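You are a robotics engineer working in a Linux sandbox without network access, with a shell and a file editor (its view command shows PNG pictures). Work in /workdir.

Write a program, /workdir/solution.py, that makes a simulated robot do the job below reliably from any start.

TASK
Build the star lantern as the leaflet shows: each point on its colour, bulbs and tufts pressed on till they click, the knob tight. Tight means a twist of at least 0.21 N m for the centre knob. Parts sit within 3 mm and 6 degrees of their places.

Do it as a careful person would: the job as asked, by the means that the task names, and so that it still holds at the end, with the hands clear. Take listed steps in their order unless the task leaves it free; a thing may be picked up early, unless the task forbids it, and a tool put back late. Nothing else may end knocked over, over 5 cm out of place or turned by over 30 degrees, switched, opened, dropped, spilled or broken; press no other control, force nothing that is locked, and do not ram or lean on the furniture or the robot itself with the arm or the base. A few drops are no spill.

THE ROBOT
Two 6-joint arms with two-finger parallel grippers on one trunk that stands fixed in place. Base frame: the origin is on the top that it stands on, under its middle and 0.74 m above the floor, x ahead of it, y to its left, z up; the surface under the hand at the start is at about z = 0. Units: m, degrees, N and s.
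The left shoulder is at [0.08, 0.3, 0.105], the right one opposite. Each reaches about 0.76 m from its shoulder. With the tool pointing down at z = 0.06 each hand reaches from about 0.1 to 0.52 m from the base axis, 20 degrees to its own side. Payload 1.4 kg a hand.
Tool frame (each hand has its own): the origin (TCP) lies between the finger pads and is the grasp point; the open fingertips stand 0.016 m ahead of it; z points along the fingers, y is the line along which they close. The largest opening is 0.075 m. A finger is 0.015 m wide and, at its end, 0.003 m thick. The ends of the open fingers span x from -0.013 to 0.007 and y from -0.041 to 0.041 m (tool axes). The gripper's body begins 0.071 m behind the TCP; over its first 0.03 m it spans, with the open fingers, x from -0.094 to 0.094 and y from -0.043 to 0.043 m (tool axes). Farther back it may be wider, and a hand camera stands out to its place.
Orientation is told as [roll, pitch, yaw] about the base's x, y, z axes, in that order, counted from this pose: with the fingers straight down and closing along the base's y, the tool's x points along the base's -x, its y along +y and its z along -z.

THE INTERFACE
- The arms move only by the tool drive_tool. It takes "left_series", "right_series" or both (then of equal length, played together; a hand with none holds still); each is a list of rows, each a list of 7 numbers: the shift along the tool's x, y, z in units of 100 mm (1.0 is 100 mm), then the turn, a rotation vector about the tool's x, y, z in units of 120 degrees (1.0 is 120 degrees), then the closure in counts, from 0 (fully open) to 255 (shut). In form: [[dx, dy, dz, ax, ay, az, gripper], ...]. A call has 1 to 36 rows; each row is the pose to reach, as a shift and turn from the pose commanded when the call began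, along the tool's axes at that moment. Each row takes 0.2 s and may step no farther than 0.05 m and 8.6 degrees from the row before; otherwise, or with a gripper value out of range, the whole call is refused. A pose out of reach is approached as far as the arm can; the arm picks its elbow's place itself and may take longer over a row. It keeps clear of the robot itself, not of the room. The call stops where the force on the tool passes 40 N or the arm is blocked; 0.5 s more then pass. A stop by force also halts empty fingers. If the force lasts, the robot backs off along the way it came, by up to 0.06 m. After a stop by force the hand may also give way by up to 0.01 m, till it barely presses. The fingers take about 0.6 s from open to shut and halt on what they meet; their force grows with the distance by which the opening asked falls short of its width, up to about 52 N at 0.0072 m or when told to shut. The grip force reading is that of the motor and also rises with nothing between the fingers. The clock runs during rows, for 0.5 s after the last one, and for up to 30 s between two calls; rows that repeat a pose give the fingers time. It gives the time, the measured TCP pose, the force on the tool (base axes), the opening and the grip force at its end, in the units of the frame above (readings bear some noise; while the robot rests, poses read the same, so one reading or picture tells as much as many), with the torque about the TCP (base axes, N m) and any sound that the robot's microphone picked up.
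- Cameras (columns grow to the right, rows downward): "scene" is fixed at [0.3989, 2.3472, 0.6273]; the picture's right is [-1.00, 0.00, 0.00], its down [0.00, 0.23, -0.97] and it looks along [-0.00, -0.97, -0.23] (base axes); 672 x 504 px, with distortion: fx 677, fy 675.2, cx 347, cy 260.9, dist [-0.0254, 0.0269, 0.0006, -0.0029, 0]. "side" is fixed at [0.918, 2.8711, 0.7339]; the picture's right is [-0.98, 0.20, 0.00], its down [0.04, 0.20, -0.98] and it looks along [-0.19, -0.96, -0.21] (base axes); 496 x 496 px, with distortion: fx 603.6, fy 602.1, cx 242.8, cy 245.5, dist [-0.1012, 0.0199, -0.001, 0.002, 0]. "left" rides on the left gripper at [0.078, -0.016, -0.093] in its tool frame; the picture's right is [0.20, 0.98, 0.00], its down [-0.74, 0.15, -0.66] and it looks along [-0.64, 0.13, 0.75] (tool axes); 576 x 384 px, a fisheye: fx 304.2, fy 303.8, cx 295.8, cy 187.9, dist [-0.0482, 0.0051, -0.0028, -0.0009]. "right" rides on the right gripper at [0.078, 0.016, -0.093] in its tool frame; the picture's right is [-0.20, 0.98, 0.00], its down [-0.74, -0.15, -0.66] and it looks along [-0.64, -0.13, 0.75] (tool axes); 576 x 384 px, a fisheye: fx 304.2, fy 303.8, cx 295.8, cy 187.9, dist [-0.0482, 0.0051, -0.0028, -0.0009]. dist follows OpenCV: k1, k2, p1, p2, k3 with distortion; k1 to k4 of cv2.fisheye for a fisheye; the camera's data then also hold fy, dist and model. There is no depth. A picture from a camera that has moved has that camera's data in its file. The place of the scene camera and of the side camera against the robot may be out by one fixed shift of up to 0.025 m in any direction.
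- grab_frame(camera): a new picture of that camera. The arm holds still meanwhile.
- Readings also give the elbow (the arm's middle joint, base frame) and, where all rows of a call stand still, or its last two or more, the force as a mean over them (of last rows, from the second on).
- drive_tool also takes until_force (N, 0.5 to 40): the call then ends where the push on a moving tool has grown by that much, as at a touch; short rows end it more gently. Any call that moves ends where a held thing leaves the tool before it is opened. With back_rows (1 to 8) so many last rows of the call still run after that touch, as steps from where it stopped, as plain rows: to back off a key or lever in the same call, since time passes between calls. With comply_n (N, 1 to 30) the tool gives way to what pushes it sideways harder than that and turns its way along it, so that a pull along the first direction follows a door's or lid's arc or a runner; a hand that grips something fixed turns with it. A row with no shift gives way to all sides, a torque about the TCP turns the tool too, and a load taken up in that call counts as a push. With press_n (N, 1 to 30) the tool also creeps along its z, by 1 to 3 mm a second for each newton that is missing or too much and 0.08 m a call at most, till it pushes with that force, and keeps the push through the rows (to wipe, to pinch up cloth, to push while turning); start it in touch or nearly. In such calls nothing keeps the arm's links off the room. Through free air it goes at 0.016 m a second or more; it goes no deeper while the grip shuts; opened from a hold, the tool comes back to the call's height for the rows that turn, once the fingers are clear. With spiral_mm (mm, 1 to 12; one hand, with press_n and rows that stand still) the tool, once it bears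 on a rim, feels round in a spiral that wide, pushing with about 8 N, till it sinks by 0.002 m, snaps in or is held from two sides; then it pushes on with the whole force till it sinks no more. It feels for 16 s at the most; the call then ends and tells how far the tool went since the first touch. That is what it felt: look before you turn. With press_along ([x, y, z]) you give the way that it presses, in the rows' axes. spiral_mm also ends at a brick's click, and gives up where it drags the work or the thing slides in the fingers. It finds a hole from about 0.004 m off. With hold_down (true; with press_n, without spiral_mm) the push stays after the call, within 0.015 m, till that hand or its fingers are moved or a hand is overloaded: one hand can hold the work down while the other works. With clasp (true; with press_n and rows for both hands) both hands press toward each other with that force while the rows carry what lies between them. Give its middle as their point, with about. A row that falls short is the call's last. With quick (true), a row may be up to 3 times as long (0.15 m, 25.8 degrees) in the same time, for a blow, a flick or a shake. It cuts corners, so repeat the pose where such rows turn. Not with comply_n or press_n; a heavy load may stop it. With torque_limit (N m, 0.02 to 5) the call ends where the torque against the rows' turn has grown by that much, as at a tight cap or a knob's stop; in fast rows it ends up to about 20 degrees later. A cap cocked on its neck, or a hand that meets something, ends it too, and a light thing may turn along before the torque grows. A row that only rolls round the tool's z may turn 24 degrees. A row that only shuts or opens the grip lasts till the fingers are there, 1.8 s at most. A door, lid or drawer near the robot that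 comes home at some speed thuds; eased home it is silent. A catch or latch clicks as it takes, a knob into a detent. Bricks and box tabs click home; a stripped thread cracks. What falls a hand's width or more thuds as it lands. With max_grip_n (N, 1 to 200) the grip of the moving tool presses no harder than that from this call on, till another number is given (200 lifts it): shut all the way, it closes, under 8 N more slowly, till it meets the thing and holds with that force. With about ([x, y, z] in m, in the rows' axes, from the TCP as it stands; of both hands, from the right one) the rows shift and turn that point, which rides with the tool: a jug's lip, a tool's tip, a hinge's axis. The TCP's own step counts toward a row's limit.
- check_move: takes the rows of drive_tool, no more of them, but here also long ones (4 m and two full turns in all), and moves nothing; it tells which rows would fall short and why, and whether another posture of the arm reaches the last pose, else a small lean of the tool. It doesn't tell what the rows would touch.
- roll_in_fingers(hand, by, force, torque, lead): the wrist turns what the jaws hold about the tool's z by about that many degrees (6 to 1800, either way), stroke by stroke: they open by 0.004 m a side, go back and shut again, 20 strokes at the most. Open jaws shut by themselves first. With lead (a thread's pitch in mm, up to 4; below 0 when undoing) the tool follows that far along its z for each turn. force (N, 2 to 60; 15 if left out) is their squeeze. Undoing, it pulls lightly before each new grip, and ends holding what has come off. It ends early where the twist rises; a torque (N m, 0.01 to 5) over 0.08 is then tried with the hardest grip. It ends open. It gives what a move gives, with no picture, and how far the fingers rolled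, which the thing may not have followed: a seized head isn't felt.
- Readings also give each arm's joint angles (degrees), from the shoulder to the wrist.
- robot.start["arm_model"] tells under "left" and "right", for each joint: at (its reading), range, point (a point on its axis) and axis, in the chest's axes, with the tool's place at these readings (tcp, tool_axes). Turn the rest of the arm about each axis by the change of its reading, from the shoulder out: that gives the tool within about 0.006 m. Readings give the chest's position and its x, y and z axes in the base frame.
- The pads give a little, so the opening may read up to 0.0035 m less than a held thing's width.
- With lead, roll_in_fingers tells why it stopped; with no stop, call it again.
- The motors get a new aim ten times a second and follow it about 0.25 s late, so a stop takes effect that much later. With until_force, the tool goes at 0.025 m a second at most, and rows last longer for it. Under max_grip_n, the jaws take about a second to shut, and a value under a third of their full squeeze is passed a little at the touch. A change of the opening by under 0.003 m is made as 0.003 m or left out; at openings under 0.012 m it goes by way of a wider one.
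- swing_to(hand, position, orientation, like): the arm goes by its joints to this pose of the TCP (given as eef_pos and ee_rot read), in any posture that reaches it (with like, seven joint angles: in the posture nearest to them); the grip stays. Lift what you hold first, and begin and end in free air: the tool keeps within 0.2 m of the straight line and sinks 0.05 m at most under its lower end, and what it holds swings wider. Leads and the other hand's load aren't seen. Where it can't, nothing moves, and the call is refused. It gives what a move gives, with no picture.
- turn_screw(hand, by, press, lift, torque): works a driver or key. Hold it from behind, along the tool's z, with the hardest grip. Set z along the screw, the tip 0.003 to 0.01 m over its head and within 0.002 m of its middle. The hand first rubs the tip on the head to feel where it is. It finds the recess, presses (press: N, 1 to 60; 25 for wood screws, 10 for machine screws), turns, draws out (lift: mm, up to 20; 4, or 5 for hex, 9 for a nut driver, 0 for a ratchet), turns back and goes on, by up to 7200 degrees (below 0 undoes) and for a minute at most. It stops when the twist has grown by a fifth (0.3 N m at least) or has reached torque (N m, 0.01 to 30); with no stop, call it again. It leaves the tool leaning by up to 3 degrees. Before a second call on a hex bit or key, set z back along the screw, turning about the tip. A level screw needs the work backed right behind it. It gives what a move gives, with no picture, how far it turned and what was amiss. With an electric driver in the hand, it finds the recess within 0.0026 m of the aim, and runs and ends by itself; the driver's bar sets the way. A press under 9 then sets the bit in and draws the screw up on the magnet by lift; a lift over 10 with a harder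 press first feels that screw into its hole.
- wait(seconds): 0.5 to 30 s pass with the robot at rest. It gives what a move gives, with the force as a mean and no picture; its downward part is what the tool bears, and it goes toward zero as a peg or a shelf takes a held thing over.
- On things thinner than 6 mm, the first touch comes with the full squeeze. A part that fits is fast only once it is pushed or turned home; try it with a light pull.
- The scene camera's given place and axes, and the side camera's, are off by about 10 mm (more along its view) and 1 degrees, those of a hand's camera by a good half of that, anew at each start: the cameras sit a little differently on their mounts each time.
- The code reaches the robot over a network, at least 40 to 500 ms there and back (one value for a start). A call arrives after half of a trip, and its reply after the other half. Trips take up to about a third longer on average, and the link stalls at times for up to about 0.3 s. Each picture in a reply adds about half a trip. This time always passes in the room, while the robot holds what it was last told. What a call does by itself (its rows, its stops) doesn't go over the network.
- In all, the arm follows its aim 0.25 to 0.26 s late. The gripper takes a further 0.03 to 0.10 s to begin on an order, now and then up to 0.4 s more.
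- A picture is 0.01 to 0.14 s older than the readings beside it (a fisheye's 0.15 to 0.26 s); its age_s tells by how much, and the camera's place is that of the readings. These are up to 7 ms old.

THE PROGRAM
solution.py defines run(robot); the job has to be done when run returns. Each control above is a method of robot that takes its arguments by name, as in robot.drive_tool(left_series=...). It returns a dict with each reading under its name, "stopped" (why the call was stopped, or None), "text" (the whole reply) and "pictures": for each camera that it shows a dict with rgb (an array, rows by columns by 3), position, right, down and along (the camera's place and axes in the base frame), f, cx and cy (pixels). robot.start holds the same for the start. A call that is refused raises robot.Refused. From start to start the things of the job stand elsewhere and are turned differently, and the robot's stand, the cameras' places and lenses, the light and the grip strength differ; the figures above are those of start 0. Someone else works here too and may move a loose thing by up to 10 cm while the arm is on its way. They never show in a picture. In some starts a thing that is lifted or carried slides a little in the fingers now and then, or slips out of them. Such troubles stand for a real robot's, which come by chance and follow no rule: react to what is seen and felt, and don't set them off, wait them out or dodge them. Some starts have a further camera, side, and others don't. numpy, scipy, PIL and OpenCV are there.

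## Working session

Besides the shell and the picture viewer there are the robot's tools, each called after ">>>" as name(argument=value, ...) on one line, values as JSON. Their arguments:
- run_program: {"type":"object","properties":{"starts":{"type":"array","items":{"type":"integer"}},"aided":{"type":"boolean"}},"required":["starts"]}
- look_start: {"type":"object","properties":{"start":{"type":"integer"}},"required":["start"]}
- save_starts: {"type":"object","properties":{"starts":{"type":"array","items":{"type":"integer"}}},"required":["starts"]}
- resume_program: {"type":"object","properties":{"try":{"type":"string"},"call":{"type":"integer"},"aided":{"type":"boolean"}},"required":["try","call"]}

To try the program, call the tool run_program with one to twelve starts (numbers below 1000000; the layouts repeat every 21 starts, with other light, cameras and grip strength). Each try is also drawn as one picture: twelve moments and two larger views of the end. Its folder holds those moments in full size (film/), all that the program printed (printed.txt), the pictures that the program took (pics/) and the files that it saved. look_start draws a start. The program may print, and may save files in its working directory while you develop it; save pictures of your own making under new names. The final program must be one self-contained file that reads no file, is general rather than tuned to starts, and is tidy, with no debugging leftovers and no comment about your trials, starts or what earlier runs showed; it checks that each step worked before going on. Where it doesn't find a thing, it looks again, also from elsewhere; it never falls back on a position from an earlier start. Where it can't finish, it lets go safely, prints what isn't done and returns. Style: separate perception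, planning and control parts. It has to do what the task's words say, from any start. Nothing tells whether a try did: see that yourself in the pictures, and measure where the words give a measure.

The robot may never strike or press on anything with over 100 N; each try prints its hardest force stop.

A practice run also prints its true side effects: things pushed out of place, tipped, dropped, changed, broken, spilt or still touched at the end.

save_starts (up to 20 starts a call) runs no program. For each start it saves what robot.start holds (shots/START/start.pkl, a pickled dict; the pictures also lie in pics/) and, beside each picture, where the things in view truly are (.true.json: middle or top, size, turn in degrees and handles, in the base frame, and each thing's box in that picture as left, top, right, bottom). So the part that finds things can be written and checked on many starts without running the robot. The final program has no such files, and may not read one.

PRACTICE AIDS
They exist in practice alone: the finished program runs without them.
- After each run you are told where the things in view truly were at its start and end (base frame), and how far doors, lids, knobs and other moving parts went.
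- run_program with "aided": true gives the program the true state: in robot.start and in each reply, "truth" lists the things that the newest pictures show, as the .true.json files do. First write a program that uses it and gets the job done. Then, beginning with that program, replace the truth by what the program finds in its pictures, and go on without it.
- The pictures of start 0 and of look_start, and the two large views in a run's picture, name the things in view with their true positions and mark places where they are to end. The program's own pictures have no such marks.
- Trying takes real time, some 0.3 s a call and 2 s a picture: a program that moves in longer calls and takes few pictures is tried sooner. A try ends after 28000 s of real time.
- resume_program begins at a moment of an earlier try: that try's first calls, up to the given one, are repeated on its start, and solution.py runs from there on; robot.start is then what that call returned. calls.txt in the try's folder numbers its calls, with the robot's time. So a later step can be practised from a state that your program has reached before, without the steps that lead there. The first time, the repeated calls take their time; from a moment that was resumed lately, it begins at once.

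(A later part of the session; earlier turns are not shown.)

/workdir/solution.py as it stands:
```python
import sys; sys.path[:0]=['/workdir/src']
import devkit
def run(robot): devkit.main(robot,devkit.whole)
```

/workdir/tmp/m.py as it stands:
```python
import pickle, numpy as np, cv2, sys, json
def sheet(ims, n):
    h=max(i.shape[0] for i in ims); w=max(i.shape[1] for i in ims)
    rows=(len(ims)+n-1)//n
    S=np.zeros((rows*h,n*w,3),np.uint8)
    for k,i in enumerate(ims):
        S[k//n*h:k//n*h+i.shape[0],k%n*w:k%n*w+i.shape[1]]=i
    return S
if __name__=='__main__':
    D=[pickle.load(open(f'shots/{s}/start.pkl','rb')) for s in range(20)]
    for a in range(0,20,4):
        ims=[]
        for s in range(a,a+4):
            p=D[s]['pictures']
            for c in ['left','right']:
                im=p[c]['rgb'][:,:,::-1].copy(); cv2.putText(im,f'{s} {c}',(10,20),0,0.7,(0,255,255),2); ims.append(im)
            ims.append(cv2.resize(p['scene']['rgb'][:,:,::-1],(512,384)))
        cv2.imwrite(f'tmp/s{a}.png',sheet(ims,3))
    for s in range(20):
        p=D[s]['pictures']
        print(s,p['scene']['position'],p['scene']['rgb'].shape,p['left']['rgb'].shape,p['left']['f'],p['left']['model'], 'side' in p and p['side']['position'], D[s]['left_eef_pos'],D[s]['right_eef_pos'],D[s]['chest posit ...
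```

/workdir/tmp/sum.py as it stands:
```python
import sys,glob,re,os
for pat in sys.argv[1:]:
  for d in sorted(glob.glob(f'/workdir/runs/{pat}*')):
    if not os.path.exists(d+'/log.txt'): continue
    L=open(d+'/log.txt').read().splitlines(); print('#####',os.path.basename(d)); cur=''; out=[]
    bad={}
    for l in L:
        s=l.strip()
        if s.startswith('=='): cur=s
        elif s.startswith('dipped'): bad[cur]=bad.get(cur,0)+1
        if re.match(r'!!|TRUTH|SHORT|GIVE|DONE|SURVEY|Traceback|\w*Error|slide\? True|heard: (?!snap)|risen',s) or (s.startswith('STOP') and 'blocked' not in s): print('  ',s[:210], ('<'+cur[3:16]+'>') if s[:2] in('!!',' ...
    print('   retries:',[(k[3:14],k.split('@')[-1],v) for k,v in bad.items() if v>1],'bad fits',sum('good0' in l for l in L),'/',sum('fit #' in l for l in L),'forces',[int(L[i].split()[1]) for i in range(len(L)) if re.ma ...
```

```bash
cd /workdir && python tmp/sum.py 030 && grep -h "== slide\|== draw\|touch \|drawn\|TRUTH red" runs/030_start*/log.txt | cut -c1-150
```

```text
##### 030_start1
   SURVEY leaflet [ 0.2  -0.03] 2, red point MISSING, whit 1, blue 1, gree 1, yell 1, rose 1, knob 2, tuft 1, tuft 1, tuft 1, tuft 2, tuft 113, bulb 1, bulb 2, bulb 2, bulb 43, bulb 2 
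   slide? True [-0.74 -6.02  5.85 -2.15  0.38  1.55] <bulb right co>
   !! TROUBLE the bulb has come down beside its seat @209 <bulb right co>
   TRUTH lantern bulb [0.394, -0.157, 0.16] -119.0 tilt 69 [0.143, 0.176] 
   TRUTH yellow star point [0.431, -0.085, 0.038] -161.0 tilt 0 [0.006, 0.069] 
   TRUTH star frame [0.481, -0.077, 0.039] -174.0 tilt 0 [-0.001, 0.078] 
   TRUTH yellow star point [0.403, -0.106, 0.038] -155.0 tilt 0 [0.006, 0.069] 
   TRUTH red star point [0.709, -0.1, 0.032] 1.0 tilt 0 [0.0, 0.063] 
   TRUTH red star point [0.281, -0.139, 0.032] -54.0 tilt 0 [0.0, 0.063] 
   slide? True [-0.51 -0.91 -5.07  4.71 -3.18  0.11] <white point r>
   TRUTH red star point [0.501, -0.154, 0.042] -80.0 tilt 7 [0.006, 0.079] 
   TRUTH blue star point [0.234, -0.138, 0.032] -45.0 tilt 0 [0.0, 0.063] 
   TRUTH green star point [0.281, -0.061, 0.032] 58.0 tilt 0 [0.0, 0.063] 
   TRUTH green star point [0.423, -0.007, 0.038] 132.0 tilt 0 [0.006, 0.069] 
   TRUTH centre rosette [0.507, -0.054, 0.157] 160.0 tilt 13 [0.135, 0.179] 
   !! TROUBLE the hand does not line up @750 <rosette right>
   SHORT [-0.45 -4.05  4.64  2.45 -0.76  0.9 ] 
   slide? True [-1.13 -6.43  0.14  2.37 -0.65 -0.56] <knob right co>
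   risen 0.28 
   !! TROUBLE there is no free way for the arm @824 <tighten right>
   !! TROUBLE there is no free way for the arm @826 <tighten right>
   !! TROUBLE there is no free way for the arm @828 <tighten right>
   !! TROUBLE there is no free way for the arm @830 <tighten right>
   !! TROUBLE there is no free way for the arm @832 <tighten right>
   !! TROUBLE there is no free way for the arm @834 <tighten right>
   !! TROUBLE there is no free way for the arm @836 <tighten right>
   !! TROUBLE there is no free way for the arm @838 <tighten right>
   !! TROUBLE there is no free way for the arm @840 <tighten right>
   !! TROUBLE there is no free way for the arm @842 <tighten right>
   !! TROUBLE there is no free way for the arm @844 <tighten right>
   !! TROUBLE there is no free way for the arm @846 <tighten right>
   !! TROUBLE there is no free way for the arm @848 <tighten right>
   !! TROUBLE there is no free way for the arm @850 <tighten right>
   !! TROUBLE there is no free way for the arm @852 <tighten right>
   !! TROUBLE there is no free way for the arm @854 <tighten right>
   !! TROUBLE there is no free way for the arm @856 <tighten right>
   !! TROUBLE there is no free way for the arm @858 <tighten right>
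   !! TROUBLE there is no free way for the arm @860 <tighten right>
   !! TROUBLE there is no free way for the arm @862 <tighten right>
   GIVE UP the tightening fails again and again ['tightening', 'tuft', 'tuft', 'tuft', 'tuft', 'tuft'] 
   retries: [('bulb right ', '154', 2)] bad fits 37 / 485 forces [22, 27, 27, 22, 22] ['checkpoint 824 left 6 cpu 128']
##### 030_start9
   SURVEY leaflet [0.2  0.02] 4, red  1, whit 0, blue 2, gree 2, yell 0, rose 1, knob 999, tuft 1, tuft 1, tuft 0, tuft 1, tuft 0, bulb 1, bulb 84, bulb 42, bulb 1, bulb 0 
   TRUTH star frame [0.521, 0.068, 0.039] 159.0 tilt 0 [-0.001, 0.078] 
   TRUTH star frame [0.527, 0.166, 0.039] 146.0 tilt 0 [-0.001, 0.078] 
   TRUTH star frame [0.506, 0.269, 0.039] 131.0 tilt 0 [-0.001, 0.078] 
   TRUTH star frame [0.491, 0.279, 0.039] 128.0 tilt 0 [-0.001, 0.078] 
   TRUTH yellow star point [0.425, 0.331, 0.038] 146.0 tilt 0 [0.006, 0.069] 
   TRUTH red star point [0.673, 0.05, 0.032] 5.0 tilt 0 [0.0, 0.063] 
   TRUTH red star point [0.314, -0.055, 0.032] -51.0 tilt 0 [0.0, 0.063] 
   TRUTH red star point [0.429, 0.23, 0.038] -141.0 tilt 0 [0.006, 0.069] 
   slide? True [ 0.37 -1.94 -2.91  2.97  1.1  -0.28] <white point l>
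   TRUTH blue star point [0.402, -0.056, 0.032] -57.0 tilt 0 [0.0, 0.063] 
   SHORT [-0.21  3.23 -4.77  2.33 -0.65 -1.07] 
   TRUTH green star point [0.702, -0.115, 0.032] 4.0 tilt 0 [0.0, 0.063] 
   TRUTH green star point [0.32, -0.034, 0.032] 29.0 tilt 0 [0.0, 0.063] 
   SHORT [-0.24  0.61 -0.03  5.47 -0.57  0.4 ] 
   !! TROUBLE the rosette does not go on its seat @732 <rosette left >
   risen 0.80 
   SHORT [-0.15  3.03 -4.33  2.71  0.69  0.58] 
   TRUTH tinsel tuft [0.452, 0.308, 0.218] 177.0 tilt 54 [0.197, 0.239] 
   DONE 
   retries: [('white point', '405', 2), ('rosette lef', '607', 9)] bad fits 27 / 726 forces [27, 22, 27, 22, 27, 16, 10, 16, 16, 16] ['checkpoint 1157 left 0 cpu 151']
  == slide right [ 0.5  -0.06] [-40. -20.   0.] @380
  == draw right [ 0.76 -0.05] [-75. -60.   0.] @398
  touch [-13.82  -4.56  47.53] 
  drawn [-75. -60.   0.] [-76.75 -56.94  -0.  ] 45.40 
   TRUTH red star point [0.709, -0.1, 0.032] 1.0 tilt 0 [0.0, 0.063]
   TRUTH red star point [0.281, -0.139, 0.032] -54.0 tilt 0 [0.0, 0.063]
   TRUTH red star point [0.501, -0.154, 0.042] -80.0 tilt 7 [0.006, 0.079]
  == slide left [ 0.53 -0.02] [-10. 110.   0.] @55
  == slide left [0.52 0.07] [ 10. 110.   0.] @71
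  == slide left [0.52 0.17] [-20. 110.   0.] @86
  == slide left [0.5  0.27] [-30.  20.   0.] @210
  == draw left [0.76 0.  ] [-120.   45.    0.] @333
  touch [-14.47   5.66  47.14] 
  drawn [-120.   45.    0.] [-119.96   46.11   -0.  ] 45.48 
   TRUTH red star point [0.673, 0.05, 0.032] 5.0 tilt 0 [0.0, 0.063]
   TRUTH red star point [0.314, -0.055, 0.032] -51.0 tilt 0 [0.0, 0.063]
   TRUTH red star point [0.429, 0.23, 0.038] -141.0 tilt 0 [0.006, 0.069]
  == draw right [ 0.76 -0.11] [-90.   0.   0.] @542
  touch [-12.97  -2.13  48.86] 
  drawn [-90.   0.   0.] [-88.55  -4.38  -0.  ] 47.77 
```

```bash
cd /workdir; grep "^ *==" runs/030_start1/log.txt | cut -c1-100 | uniq | head -24; awk '/== bulb.*@154/{f=1} /== bulb.*@2[2-9]/{f=0} f' runs/030_start1/log.txt | grep -v "trim" | cut -c1-130 | tail -48
```

```text
  == bulb right cost 1.60 pitch 15 [0.31 0.09]  @86
  == bulb right cost 1.70 pitch 20 [0.15 0.16]  @121
  == bulb right cost 1.70 pitch 20 [0.23 0.13]  @154
  == bulb right cost 2.10 pitch 30 [0.19 0.14]  @240
  == bulb right cost 2.30 pitch 30 [0.27 0.11]  @281
  == yellow point right cost 0.40 pitch 15 [ 0.27 -0.13]  @313
  == slide right [ 0.5  -0.06] [-40. -20.   0.] @380
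  == draw right [ 0.76 -0.05] [-75. -60.   0.] @398
  == red point right cost 9.00 pitch 55 [ 0.68 -0.1 ] [ 0.26 -0.13] @410
  == red point right cost 0.30 pitch 15 [ 0.26 -0.13]  @430
  == white point right cost 3.70 pitch 30 [ 0.17 -0.21]  @458
  == blue point left cost 10.40 pitch 65 [0.71 0.07] [ 0.22 -0.13] @545
  == blue point left cost 2.20 pitch 35 [ 0.21 -0.13]  @567
  == green point right cost 8.90 pitch 60 [ 0.74 -0.18] [ 0.26 -0.08] @609
  == green point right cost 0.90 pitch 20 [ 0.26 -0.08]  @635
  == rosette right cost 1.40 pitch 15 [ 0.06 -0.13]  @669
  == knob right cost 1.80 pitch 20 [0.08 0.15]  @787
  == tighten right [ 40. 105. 150.] @824
  == tighten right [ 40. 105. 150.] @826
  == tighten right [ 40. 105. 150.] @828
  == tighten right [ 40. 105. 150.] @830
  == tighten right [ 40. 105. 150.] @832
  == tighten right [ 40. 105. 150.] @834
  == tighten right [ 40. 105. 150.] @836
   fit #172 frame good1 m0.82 t0.98 n710 [ 2.89  0.11  0.23 -0.    0.33 -0.15]
  slide? False [-0.2  -0.37  2.52  0.36  0.12  0.71] 
   fit #172 bulb good0 m0.78 t0.36 n37 [-0.2  -0.37  2.52  0.36  0.12  0.71]
  seat bulb [-3.32 -1.46  8.65  0.07  1.14 -0.  ]
   fit #174 frame good1 m0.83 t0.98 n673 [-1.93 -0.33 -0.09  0.05 -0.26  0.12]
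  slide? False [-0.17 -0.46  2.07  1.12  0.23  0.4 ] 
   fit #174 bulb good0 m0.81 t0.38 n36 [-0.17 -0.46  2.07  1.12  0.23  0.4 ]
  miss 3.14 
   fit #178 frame good1 m0.83 t0.98 n671 [-1.59  0.29  0.07 -0.03 -0.16  0.1 ]
  slide? True [-0.74 -6.02  5.85 -2.15  0.38  1.55] 
   fit #178 bulb good1 m0.59 t0.59 n39 [-0.74 -6.02  5.85 -2.15  0.38  1.55]
  miss 2.21 
   fit #181 frame good1 m0.82 t0.98 n673 [-0.62  0.3   0.15 -0.04 -0.05  0.02]
   fit #181 bulb good1 m0.61 t0.58 n38 [ 0.16 -0.51  3.8   2.36  0.29  1.2 ]
  miss 1.19 
   fit #196 frame good1 m0.86 t0.98 n670 [-0.26  0.08 -0.01 -0.01 -0.02  0.02]
   fit #196 bulb good1 m0.62 t0.61 n39 [ 0.11 -0.27  1.89  2.76 -0.28  0.46]
  miss 3.10 
   fit #206 frame good1 m0.85 t0.98 n678 [-0.08 -0.31  0.01  0.05  0.01  0.02]
   fit #206 bulb good1 m0.67 t0.60 n39 [ 0.01 -0.48  1.96  0.77  0.12 -0.39]
  miss 0.43 
  dipped bulb [-0.27 -0.26  5.84  0.3   0.94 -0.  ]
  seat bulb [-0.9   0.15 -4.19  0.45  1.71 -0.  ]
  !! TROUBLE the bulb has come down beside its seat @209
   fit #213 frame good1 m0.88 t0.98 n674 [-0.03  0.25  0.14 -0.02 -0.01  0.  ]
  slide? False [ 0.08 -0.28  1.74  1.81 -0.38 -0.53] 
   fit #213 bulb good0 m0.47 t0.60 n38 [ 0.08 -0.28  1.74  1.81 -0.38 -0.53]
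  seat bulb [ 1.37 -1.1  13.7   0.04 -0.05 -0.  ]
   fit #215 frame good1 m0.86 t0.98 n683 [-0.37 -0.08 -0.18  0.01 -0.01  0.02]
   fit #215 bulb good1 m0.55 t0.62 n38 [ 0.03 -1.41  5.61 -0.48  0.6   1.  ]
  miss 1.51 
   fit #222 frame good1 m0.86 t0.98 n676 [-0.65 -0.14 -0.25  0.01 -0.08  0.03]
   fit #222 bulb good1 m0.66 t0.56 n38 [ 0.01 -0.01  0.06  0.5   0.06  0.07]
  miss 0.85 
   fit #228 frame good1 m0.87 t0.98 n687 [-0.14  0.04 -0.08 -0.01 -0.02  0.01]
   fit #228 bulb good1 m0.62 t0.63 n40 [ 0.04 -0.31  1.79  1.25  0.26  0.94]
  miss 0.32 
  dipped bulb [ 0.56 -0.04  8.22  0.45  0.88 -0.  ]
  seat bulb [-0.19  0.84 -1.36  0.73  1.73 -0.  ]
  pressed 10 0 [-0.5, -0.3, 7.7] 
  pressed 16 0 [0.5, 1.0, 14.4] 
  pressed 22 0 [0.8, 2.0, 21.1] 
    heard: snap @235
  pressed 27 1 [-5.5, -2.8, 23.9] 
  seat bulb [-0.17  0.16 -6.21  0.62  2.25 -0.  ]
   fit #240 frame good1 m0.88 t0.98 n733 [ 0.31 -0.14 -0.05  0.02  0.06 -0.04]
   fit #240 bulb good1 m0.87 t0.89 n47 [ 0.25  1.14 -3.45 -0.46  0.22  0.39]
checkpoint 240 left 15 cpu 48
```

```bash
cd /workdir && awk '/== bulb.*@154/{f=1} /fit #172 frame/{f=0} f' runs/030_start1/log.txt | grep -v "trim" | cut -c1-130; cat tmp/fits.py; ls runs/030_start1/fit_* | head -50 | xargs -n1 basename | tr '\n' ' '; python tmp/fits.py '030_start1/fit_0[12]*bulb*'
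```

```text
  == bulb right cost 1.70 pitch 20 [0.23 0.13]  @154
   fit #156 frame good1 m0.85 t0.91 n362 [-0.8   0.17 -0.35 -0.01 -0.08  0.01]
   fit #156 bulb good1 m0.87 t0.68 n47 [-0.25  1.42 -0.64 -0.04  0.3   0.57]
   fit #158 frame good1 m0.83 t0.95 n305 [ 0.22 -0.39  0.07  0.04  0.03  0.  ]
   fit #158 bulb good1 m0.94 t0.77 n47 [ 0.37  0.49 -2.41 -0.87  0.01 -0.07]
   fit #160 frame good1 m0.83 t0.95 n250 [ 0.17 -0.48  0.2   0.05  0.03  0.01]
   fit #160 bulb good1 m0.78 t0.59 n49 [ 0.17  0.29  0.06  0.72 -0.26 -0.19]
  miss 1.48 
   fit #165 frame good1 m0.85 t0.95 n252 [ 0.25  0.24  0.23 -0.02  0.03 -0.  ]
   fit #165 bulb good1 m0.78 t0.56 n49 [ 0.24  0.44 -0.62  1.53 -0.52 -0.26]
  miss 0.97 
   fit #167 frame good1 m0.83 t0.95 n249 [-0.    0.11  0.05 -0.01  0.01 -0.  ]
   fit #167 bulb good1 m0.76 t0.57 n49 [ 0.08  0.16  0.07  0.82 -0.24 -0.15]
  grip off [-0.63 -0.56  2.87 -0.17 -0.18  0.02] 
  opening 0.0168 26.30 
   fit #170 frame good1 m0.84 t0.96 n369 [ 1.01 -0.44  0.65  0.04  0.11  0.01]
  slide? False [-0.14 -0.38  2.76  0.56 -0.08  0.05] 
   fit #170 bulb good0 m0.80 t0.22 n35 [-0.14 -0.38  2.76  0.56 -0.08  0.05]
  held [ 0.2   0.    2.98 -0.22 -0.06  0.11] 
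import sys,glob,cv2,os; sys.path[:0]=['/workdir/tmp']
from m import sheet
if os.path.exists('/workdir/tmp/a.png'): os.remove('/workdir/tmp/a.png')
fs=sorted(f for p in sys.argv[1:] for f in glob.glob('/workdir/runs/'+p+'.png')); print(len(fs)); fs=fs[::(len(fs)-1)//12+1]
cv2.imwrite('/workdir/tmp/a.png',sheet([cv2.imread(f) for f in fs],min(4,len(fs))))
fit_0103_bulb.png fit_0127_bulb.png fit_0130_bulb.png fit_0132_bulb.png fit_0135_bulb.png fit_0170_bulb.png fit_0172_bulb.png fit_0174_bulb.png fit_0213_bulb.png fit_0246_bulb.png fit_0248_bulb.png fit_0251_bulb.png fit_0255_bulb.png fit_0266_bulb.png fit_0270_bulb.png fit_0287_bulb.png fit_0289_bulb.png fit_0292_bulb.png fit_0294_bulb.png fit_0294_frame.png fit_0299_bulb.png fit_0302_bulb.png fit_0367_yellowpoint.png fit_0537_frame.png fit_0611_greenpoint.png fit_0616_greenpoint.png fit_0635_bluepoint.png fit_0635_greenpoint.png fit_0657_frame.png fit_0662_frame.png fit_0673_redpoint.png fit_0675_redpoint.png fit_0706_frame.png fit_0721_frame.png fit_0736_bluepoint.png fit_0736_frame.png fit_0736_whitepoint.png 20
```

View /workdir/tmp/a.png

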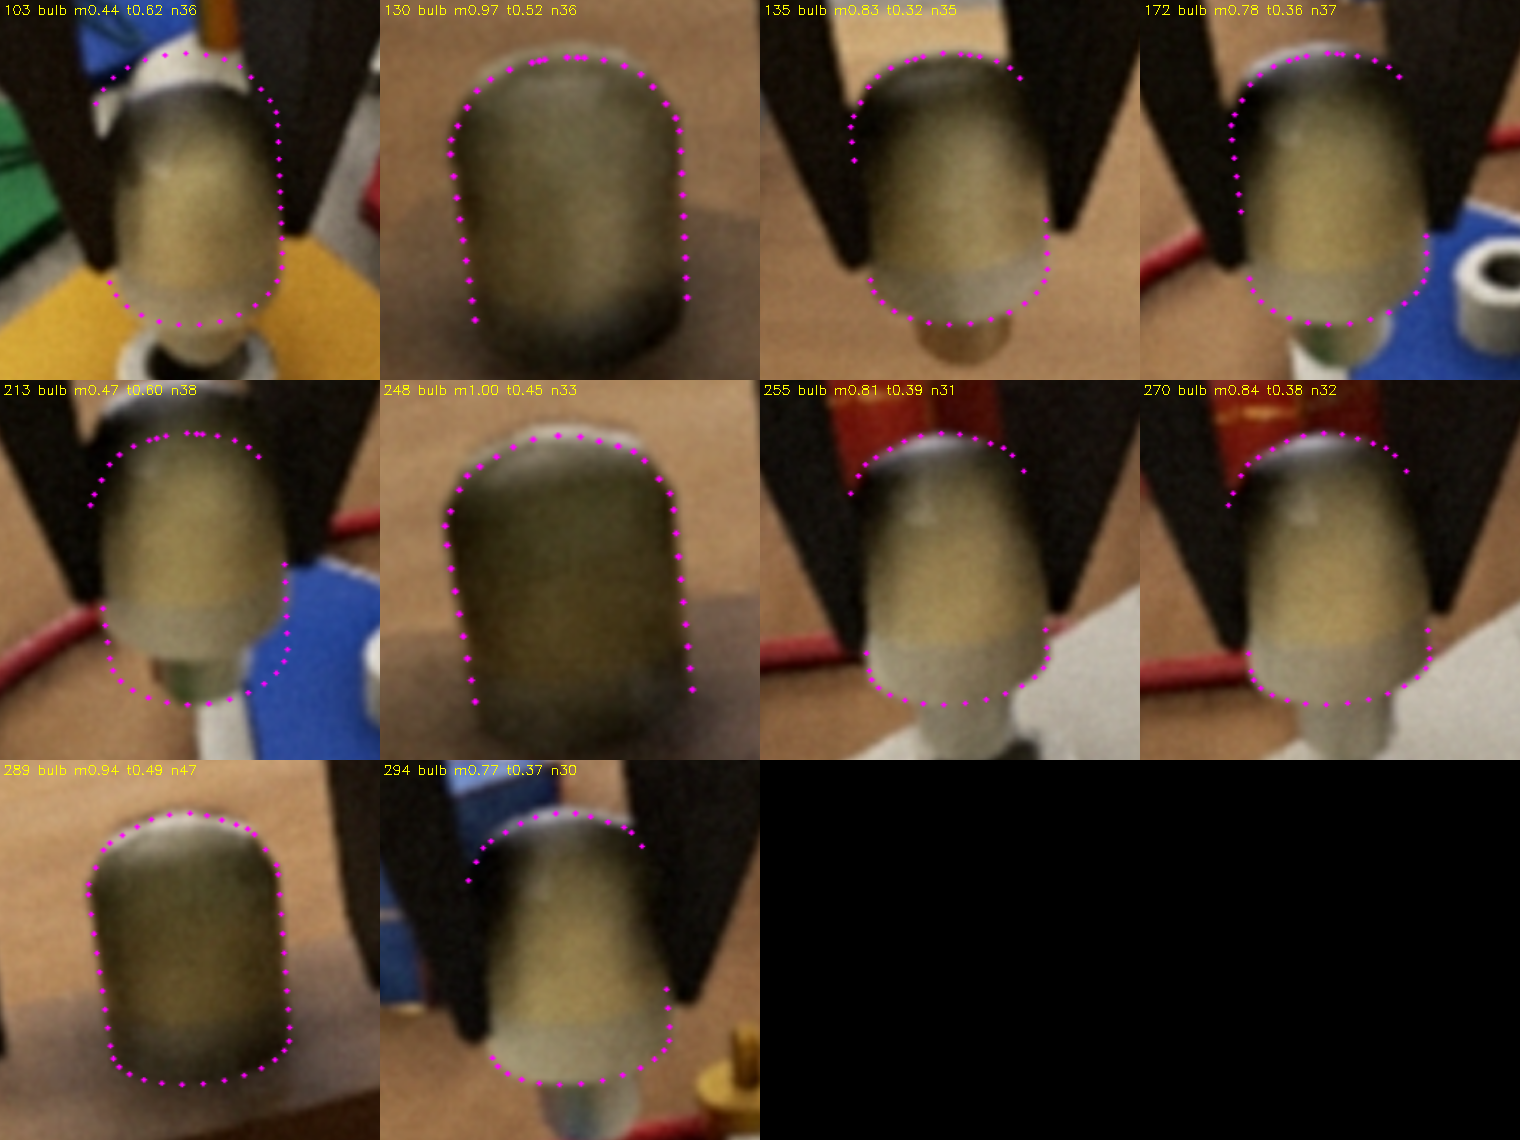

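```bash
cd /workdir && awk '/== white point/{f=1} /== blue/{f=0} f' runs/030_start1/log.txt | grep -v "trim\|fit.*\(frame\|yellow\|red\).*good1" | cut -c1-120 | tail -32; echo; awk '/== white point/{f=1} /== blue/{f=0} f' runs/030_start9/log.txt | grep -v "trim\|fit.*\(frame\|yellow\|red\).*good1" | cut -c1-120 | tail -44
```

```text
  seat point [20.87 -8.55 42.05 -2.84 -5.89  0.94]
  seat point [ 0.19 -1.   52.65  0.34  0.4  -0.45]
  slide? True [-0.51 -0.91 -5.07  4.71 -3.18  0.11] 
   fit #497 white point good1 m0.89 t0.87 n202 [-0.51 -0.91 -5.07  4.71 -3.18  0.11]
  miss 6.54 
   fit #505 white point good1 m0.90 t0.93 n200 [-0.06  0.13 -0.71  0.09 -0.42 -0.69]
  miss 0.95 
  seat point [ 25.63 -11.05  38.55  -3.4   -5.7    1.42]
  seat point [-0.63  1.53 54.14  0.18  0.29 -0.23]
   TRUTH red star point [0.501, -0.154, 0.042] -80.0 tilt 7 [0.006, 0.079]
   fit #508 white point good1 m0.86 t0.84 n201 [-0.14 -0.14 -1.18  1.06 -1.3  -0.4 ]
  miss 1.23 
  seat point [25.34 -8.25 41.9  -3.37 -6.38  1.33]
  seat point [-2.44 -1.73 52.79  0.14  0.42  0.08]
   fit #511 white point good1 m0.89 t0.89 n201 [-0.43 -0.26 -1.82  1.81 -1.76 -0.5 ]
  miss 2.97 
   fit #518 white point good1 m0.94 t0.87 n201 [-0.35 -0.19 -1.31  1.3  -1.39 -0.49]
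  miss 1.51 
   fit #525 white point good1 m0.92 t0.89 n200 [-0.39 -0.12 -1.11  1.08 -1.05 -0.51]
  miss 0.61 
  seat point [0.39 0.49 3.84 0.56 0.34 0.39]
   fit #527 white point good1 m0.84 t0.86 n176 [-0.45 -0.   -0.74  0.63 -0.92 -0.54]
  miss 2.45 
   fit #537 frame good0 m0.59 t0.70 n118 [-0.42 -0.12 -0.2   0.01 -0.08  0.02]
   fit #537 white point good1 m0.88 t0.85 n176 [-0.37 -0.02 -0.47  0.46 -0.78 -0.51]
  miss 0.55 
  dipped point [-0.36 -0.56  3.94  0.08  0.82  0.09]
  seat point [-0.31 -1.27  0.11  0.15  1.01  0.05]
   fit #544 white point good1 m0.87 t0.84 n183 [-0.27 -0.43 -0.79 -1.03 -1.02 -0.35]
  seat point [-0.91 -0.44  0.14  0.17  0.84 -0.8 ]
  released True 
checkpoint 544 left 10 cpu 97

   fit #425 white point good1 m0.96 t0.90 n203 [ 0.03 -0.62 -1.11  1.29  0.23 -0.05]
  miss 0.84 
  seat point [15.38  6.7  45.91  2.98 -5.52  0.15]
  seat point [-2.32  0.39 52.93 -0.    0.13 -0.04]
   fit #428 white point good1 m0.88 t0.91 n207 [ 0.16 -0.94 -1.61  1.16  0.4  -0.18]
  miss 0.95 
  seat point [-4.47 -1.01 45.97  1.46 -2.14 -0.02]
  seat point [-0.34  0.69 54.9   0.08 -0.04  0.12]
  slide? True [ 0.37 -1.94 -2.91  2.97  1.1  -0.28] 
   fit #431 white point good1 m0.92 t0.94 n205 [ 0.37 -1.94 -2.91  2.97  1.1  -0.28]
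  miss 5.73 
   fit #437 white point good1 m0.92 t0.88 n206 [ 0.07 -0.04 -0.38  0.24  0.15  0.32]
  miss 1.48 
  seat point [21.68  8.46 41.36  2.85 -6.12 -0.5 ]
  seat point [-1.07  0.77 54.77  0.15 -0.12 -0.33]
   fit #440 white point good1 m0.90 t0.93 n206 [ 0.09  0.06 -0.24  0.12  0.09  0.24]
  miss 1.59 
   fit #455 white point good1 m0.88 t0.92 n207 [ 0.32 -0.01 -0.2   0.17  0.17  0.43]
  miss 1.59 
   fit #458 white point good1 m0.93 t0.91 n207 [ 0.08  0.06 -0.38  0.91  0.02  0.24]
  miss 0.82 
  seat point [-3.31  0.61  6.79 -0.13  0.92 -0.12]
   fit #460 white point good1 m0.95 t0.97 n175 [-0.02  0.11 -0.2   0.7  -0.2   0.1 ]
  miss 3.69 
   fit #475 white point good1 m0.95 t0.97 n177 [ 0.03  0.1  -0.15  0.56 -0.16  0.13]
  miss 0.78 
  dipped point [ 0.23  2.38  4.99  0.28  0.41 -0.25]
  seat point [ 0.68  2.21  5.09  0.24  0.32 -0.26]
  seat point [-0.9  -1.44 54.45 -0.14  0.11  0.17]
   fit #480 white point good1 m0.93 t0.92 n206 [ 0.1   0.09 -0.16  0.49 -0.02  0.21]
  miss 1.82 
   fit #483 white point good1 m0.93 t0.91 n206 [ 0.1   0.1  -0.24  0.45 -0.08  0.19]
  miss 0.67 
  seat point [-2.5  -1.52  6.34 -0.27  0.46  0.21]
   fit #485 white point good1 m0.92 t0.97 n174 [-0.02  0.07 -0.08  0.36 -0.18  0.06]
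  miss 2.55 
   fit #488 white point good1 m0.93 t0.97 n173 [-0.    0.06 -0.13  0.35 -0.17  0.05]
  miss 0.77 
  dipped point [ 0.21 -2.17  3.71 -0.44  0.12  0.  ]
  seat point [ 1.2  -0.39 -1.1  -0.26  0.24  0.06]
   fit #495 white point good1 m0.89 t0.97 n194 [-0.32  0.42 -0.71  0.29 -0.08  0.13]
  seat point [ 1.33 -0.3  -0.89 -0.27  0.35 -0.05]
  released True 
checkpoint 495 left 10 cpu 71
```

```bash
cd /workdir && cat > tmp/mv.py <<'E'
import pickle,sys,numpy as np
np.set_printoptions(precision=2,suppress=True,linewidth=190); D=np.pi/180
def load(run):
    f=open(f'/workdir/runs/{run}/moves.pkl','rb'); out=[]
    while True:
        try: out.append(pickle.load(f))
        except EOFError: return out
if __name__=='__main__':
  for run in sys.argv[1:]:
    M=load(run)
    for hand in('left','right'):
        m=[x for x in M if x[1]==hand]
        if len(m)<60: continue
        print(run,hand,len(m),'drag+',np.median([x[10][1] for x in m[30:]],0)/D,'drag-',np.median([x[10][2] for x in m[30:]],0)/D)
        ask=np.array([x[5]-x[4] for x in m])/D; got=np.array([x[6]-x[4] for x in m])/D; free=np.array([x[3] for x in m])
        big=[(got-ask)[free&(abs(ask[:,j])>1.5),j] for j in range(6)]; print('   big err sd',np.array([b.std() for b in big]))
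        idle=[got[(abs(ask[:,j])<.01)&(abs(ask).max(1)<4),j] for j in range(6)]; print('   idle sd',np.array([b.std() if len(b) else 0 for b in idle]),'p>0.15',np.array([np.mean(abs(b)>.15) if len(b) else 0 for b in idle]))
E
python tmp/mv.py 030_start1 030_start9; awk '/== rosette left.*@607/{f=1} /== knob/{f=0} f' runs/030_start9/log.txt | grep -v "trim\|fit.*good1" | cut -c1-120 | awk '/^ *miss/{printf "%s ",$2; next}{print}' | head -60
```

```text
030_start1 left 68 drag+ [-0.1  -0.19 -0.28 -0.02 -0.03 -0.05] drag- [-0.09  0.08  0.2   0.17  0.   -0.09]
   big err sd [0.23 0.36 0.44 0.42 0.3  0.22]
   idle sd [0.01 0.05 0.18 0.21 0.02 0.03] p>0.15 [0.   0.06 0.19 0.2  0.   0.  ]
030_start1 right 437 drag+ [-0.08 -0.4   0.26 -0.23 -0.02  0.09] drag- [-0.11  0.57 -0.39  0.23  0.1   0.04]
   big err sd [0.31 0.87 1.37 2.99 0.43 0.23]
   idle sd [0.02 0.18 0.56 0.35 0.09 0.03] p>0.15 [0.   0.12 0.35 0.25 0.02 0.  ]
030_start9 left 648 drag+ [-0.14  0.12 -0.4   0.1   0.05 -0.16] drag- [0.02 0.33 0.29 0.13 0.03 0.  ]
   big err sd [0.29 0.82 0.6  0.69 0.24 0.2 ]
   idle sd [0.01 0.07 0.22 0.21 0.03 0.04] p>0.15 [0.   0.03 0.26 0.35 0.01 0.02]
  == rosette left cost 0.80 pitch 10 [ 0.07 -0.13]  @607
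2.21 0.37   grip off [-0.02 -0.65  3.08 -0.15 -0.16  0.49] 
  opening 0.0264 35.20 
  held [1.   0.07 2.86 0.3  0.01 0.53] 
  seat rosette [-0.37  1.71 27.16 -0.05  0.19  0.  ]
1.17 0.64 0.22   dipped rosette [-0.6  -0.13 23.35 -0.26  0.4  -0.  ]
  seat rosette [-0.16 -0.17 22.83 -0.25  0.38 -0.  ]
  seat rosette [-1.41  0.61 25.72  0.03  0.49 -0.  ]
1.51 0.31   dipped rosette [ 0.22  0.06 23.48 -0.11  0.43 -0.  ]
  seat rosette [ 0.54  0.13 14.31  0.17  2.02 -0.  ]
  seat rosette [-0.52  0.73 29.37  0.02  0.03  0.  ]
1.15 0.33   dipped rosette [-1.   -0.1  24.09 -0.22  0.43 -0.  ]
  seat rosette [-0.59 -0.04 23.73 -0.13  0.77  0.  ]
  seat rosette [ 2.91 -0.57 30.42 -0.24 -0.22 -0.  ]
0.93 0.42   dipped rosette [ 1.06 -0.23 18.49  0.    1.17 -0.  ]
  seat rosette [ 2.02 -0.38 14.41  0.06  1.51 -0.  ]
  seat rosette [-2.03  1.14 29.76  0.03  0.05 -0.  ]
2.37 0.0876   dipped rosette [-0.19  1.72 24.04  0.29  0.07 -0.  ]
  seat rosette [ 0.35  1.66 23.48  0.3   0.1  -0.  ]
  seat rosette [ 0.92 -0.37 30.23 -0.    0.07 -0.  ]
1.52 0.11   dipped rosette [-0.12 -1.56 24.04 -0.24  1.12 -0.  ]
  seat rosette [ 0.24 -1.67 23.41 -0.1   2.03 -0.  ]
  seat rosette [-4.08  0.25 29.28  0.12  0.11  0.  ]
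1.28 0.11   dipped rosette [-2.95 -0.06 24.19  0.11  0.07  0.  ]
  seat rosette [-2.67 -0.1  23.29  0.18  0.43  0.  ]
  seat rosette [ 2.02 -1.55 31.53 -0.13 -0.21 -0.  ]
2.13 0.44   dipped rosette [ 3.1   0.36 24.07  0.5   0.11 -0.  ]
  seat rosette [ 3.58  0.33 23.87  0.53  0.24 -0.  ]
  !! TROUBLE the rosette does not go on its seat @732
  seat rosette [-0.93 -0.97 28.07 -0.06  0.57 -0.  ]
1.30 0.15   dipped rosette [-0.31  0.03 15.93  0.4   1.5  -0.  ]
  seat rosette [ 0.54 -0.03 -0.43  0.7   3.14 -0.  ]
  seat rosette [ 0.38  0.06 -0.1   0.7   3.16 -0.  ]
  released True 
checkpoint 748 left 7 cpu 109
```

```bash
cd /workdir && wc -l parts/*.py && cat tmp/ed.py && cat build.py
```

```text
   144 parts/10_geometry.py
   256 parts/20_shapes.py
   107 parts/30_vision.py
   413 parts/40_world.py
   138 parts/45_search.py
   130 parts/50_room.py
    40 parts/52_views.py
   143 parts/55_grips.py
    66 parts/57_reach.py
   201 parts/60_control.py
    81 parts/65_rig.py
   135 parts/67_survey.py
   264 parts/68_skills.py
   185 parts/70_task.py
  2303 total
def sub(f,a,b,n=1):
    f='/workdir/'+f if '/' in f else __import__('glob').glob(f'/workdir/parts/{f}*')[0]
    s=open(f).read(); assert s.count(a)>=1,(f,a); open(f,'w').write(s.replace(a,b) if n==0 else s.replace(a,b,n))
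def between(f,a,b,new):
    f='/workdir/'+f if '/' in f else __import__('glob').glob(f'/workdir/parts/{f}*')[0]
    s=open(f).read(); i=s.index(a); j=s.index(b,i) if b else len(s); open(f,'w').write(s[:i]+new+s[j:])
import glob,sys,re
src=''.join(open(f).read() for f in sorted(glob.glob('/workdir/parts/[0-9]*.py')))
open('/workdir/src/lantern.py','w').write(src)
final=''.join(l for l in src.splitlines(True) if not re.match(r'\s*log(_\w+)?\(',l) and not l.rstrip().endswith('# dev'))
compile(final,'final','exec'); open('/workdir/src/final.py','w').write(final)
if 'final' in sys.argv: open('/workdir/solution.py','w').write(final)
if 'dev' in sys.argv: open('/workdir/solution.py','w').write("import sys; sys.path[:0]=['/workdir/src']\nimport devkit\ndef run(robot): devkit.main(robot,devkit.whole)\n")
```

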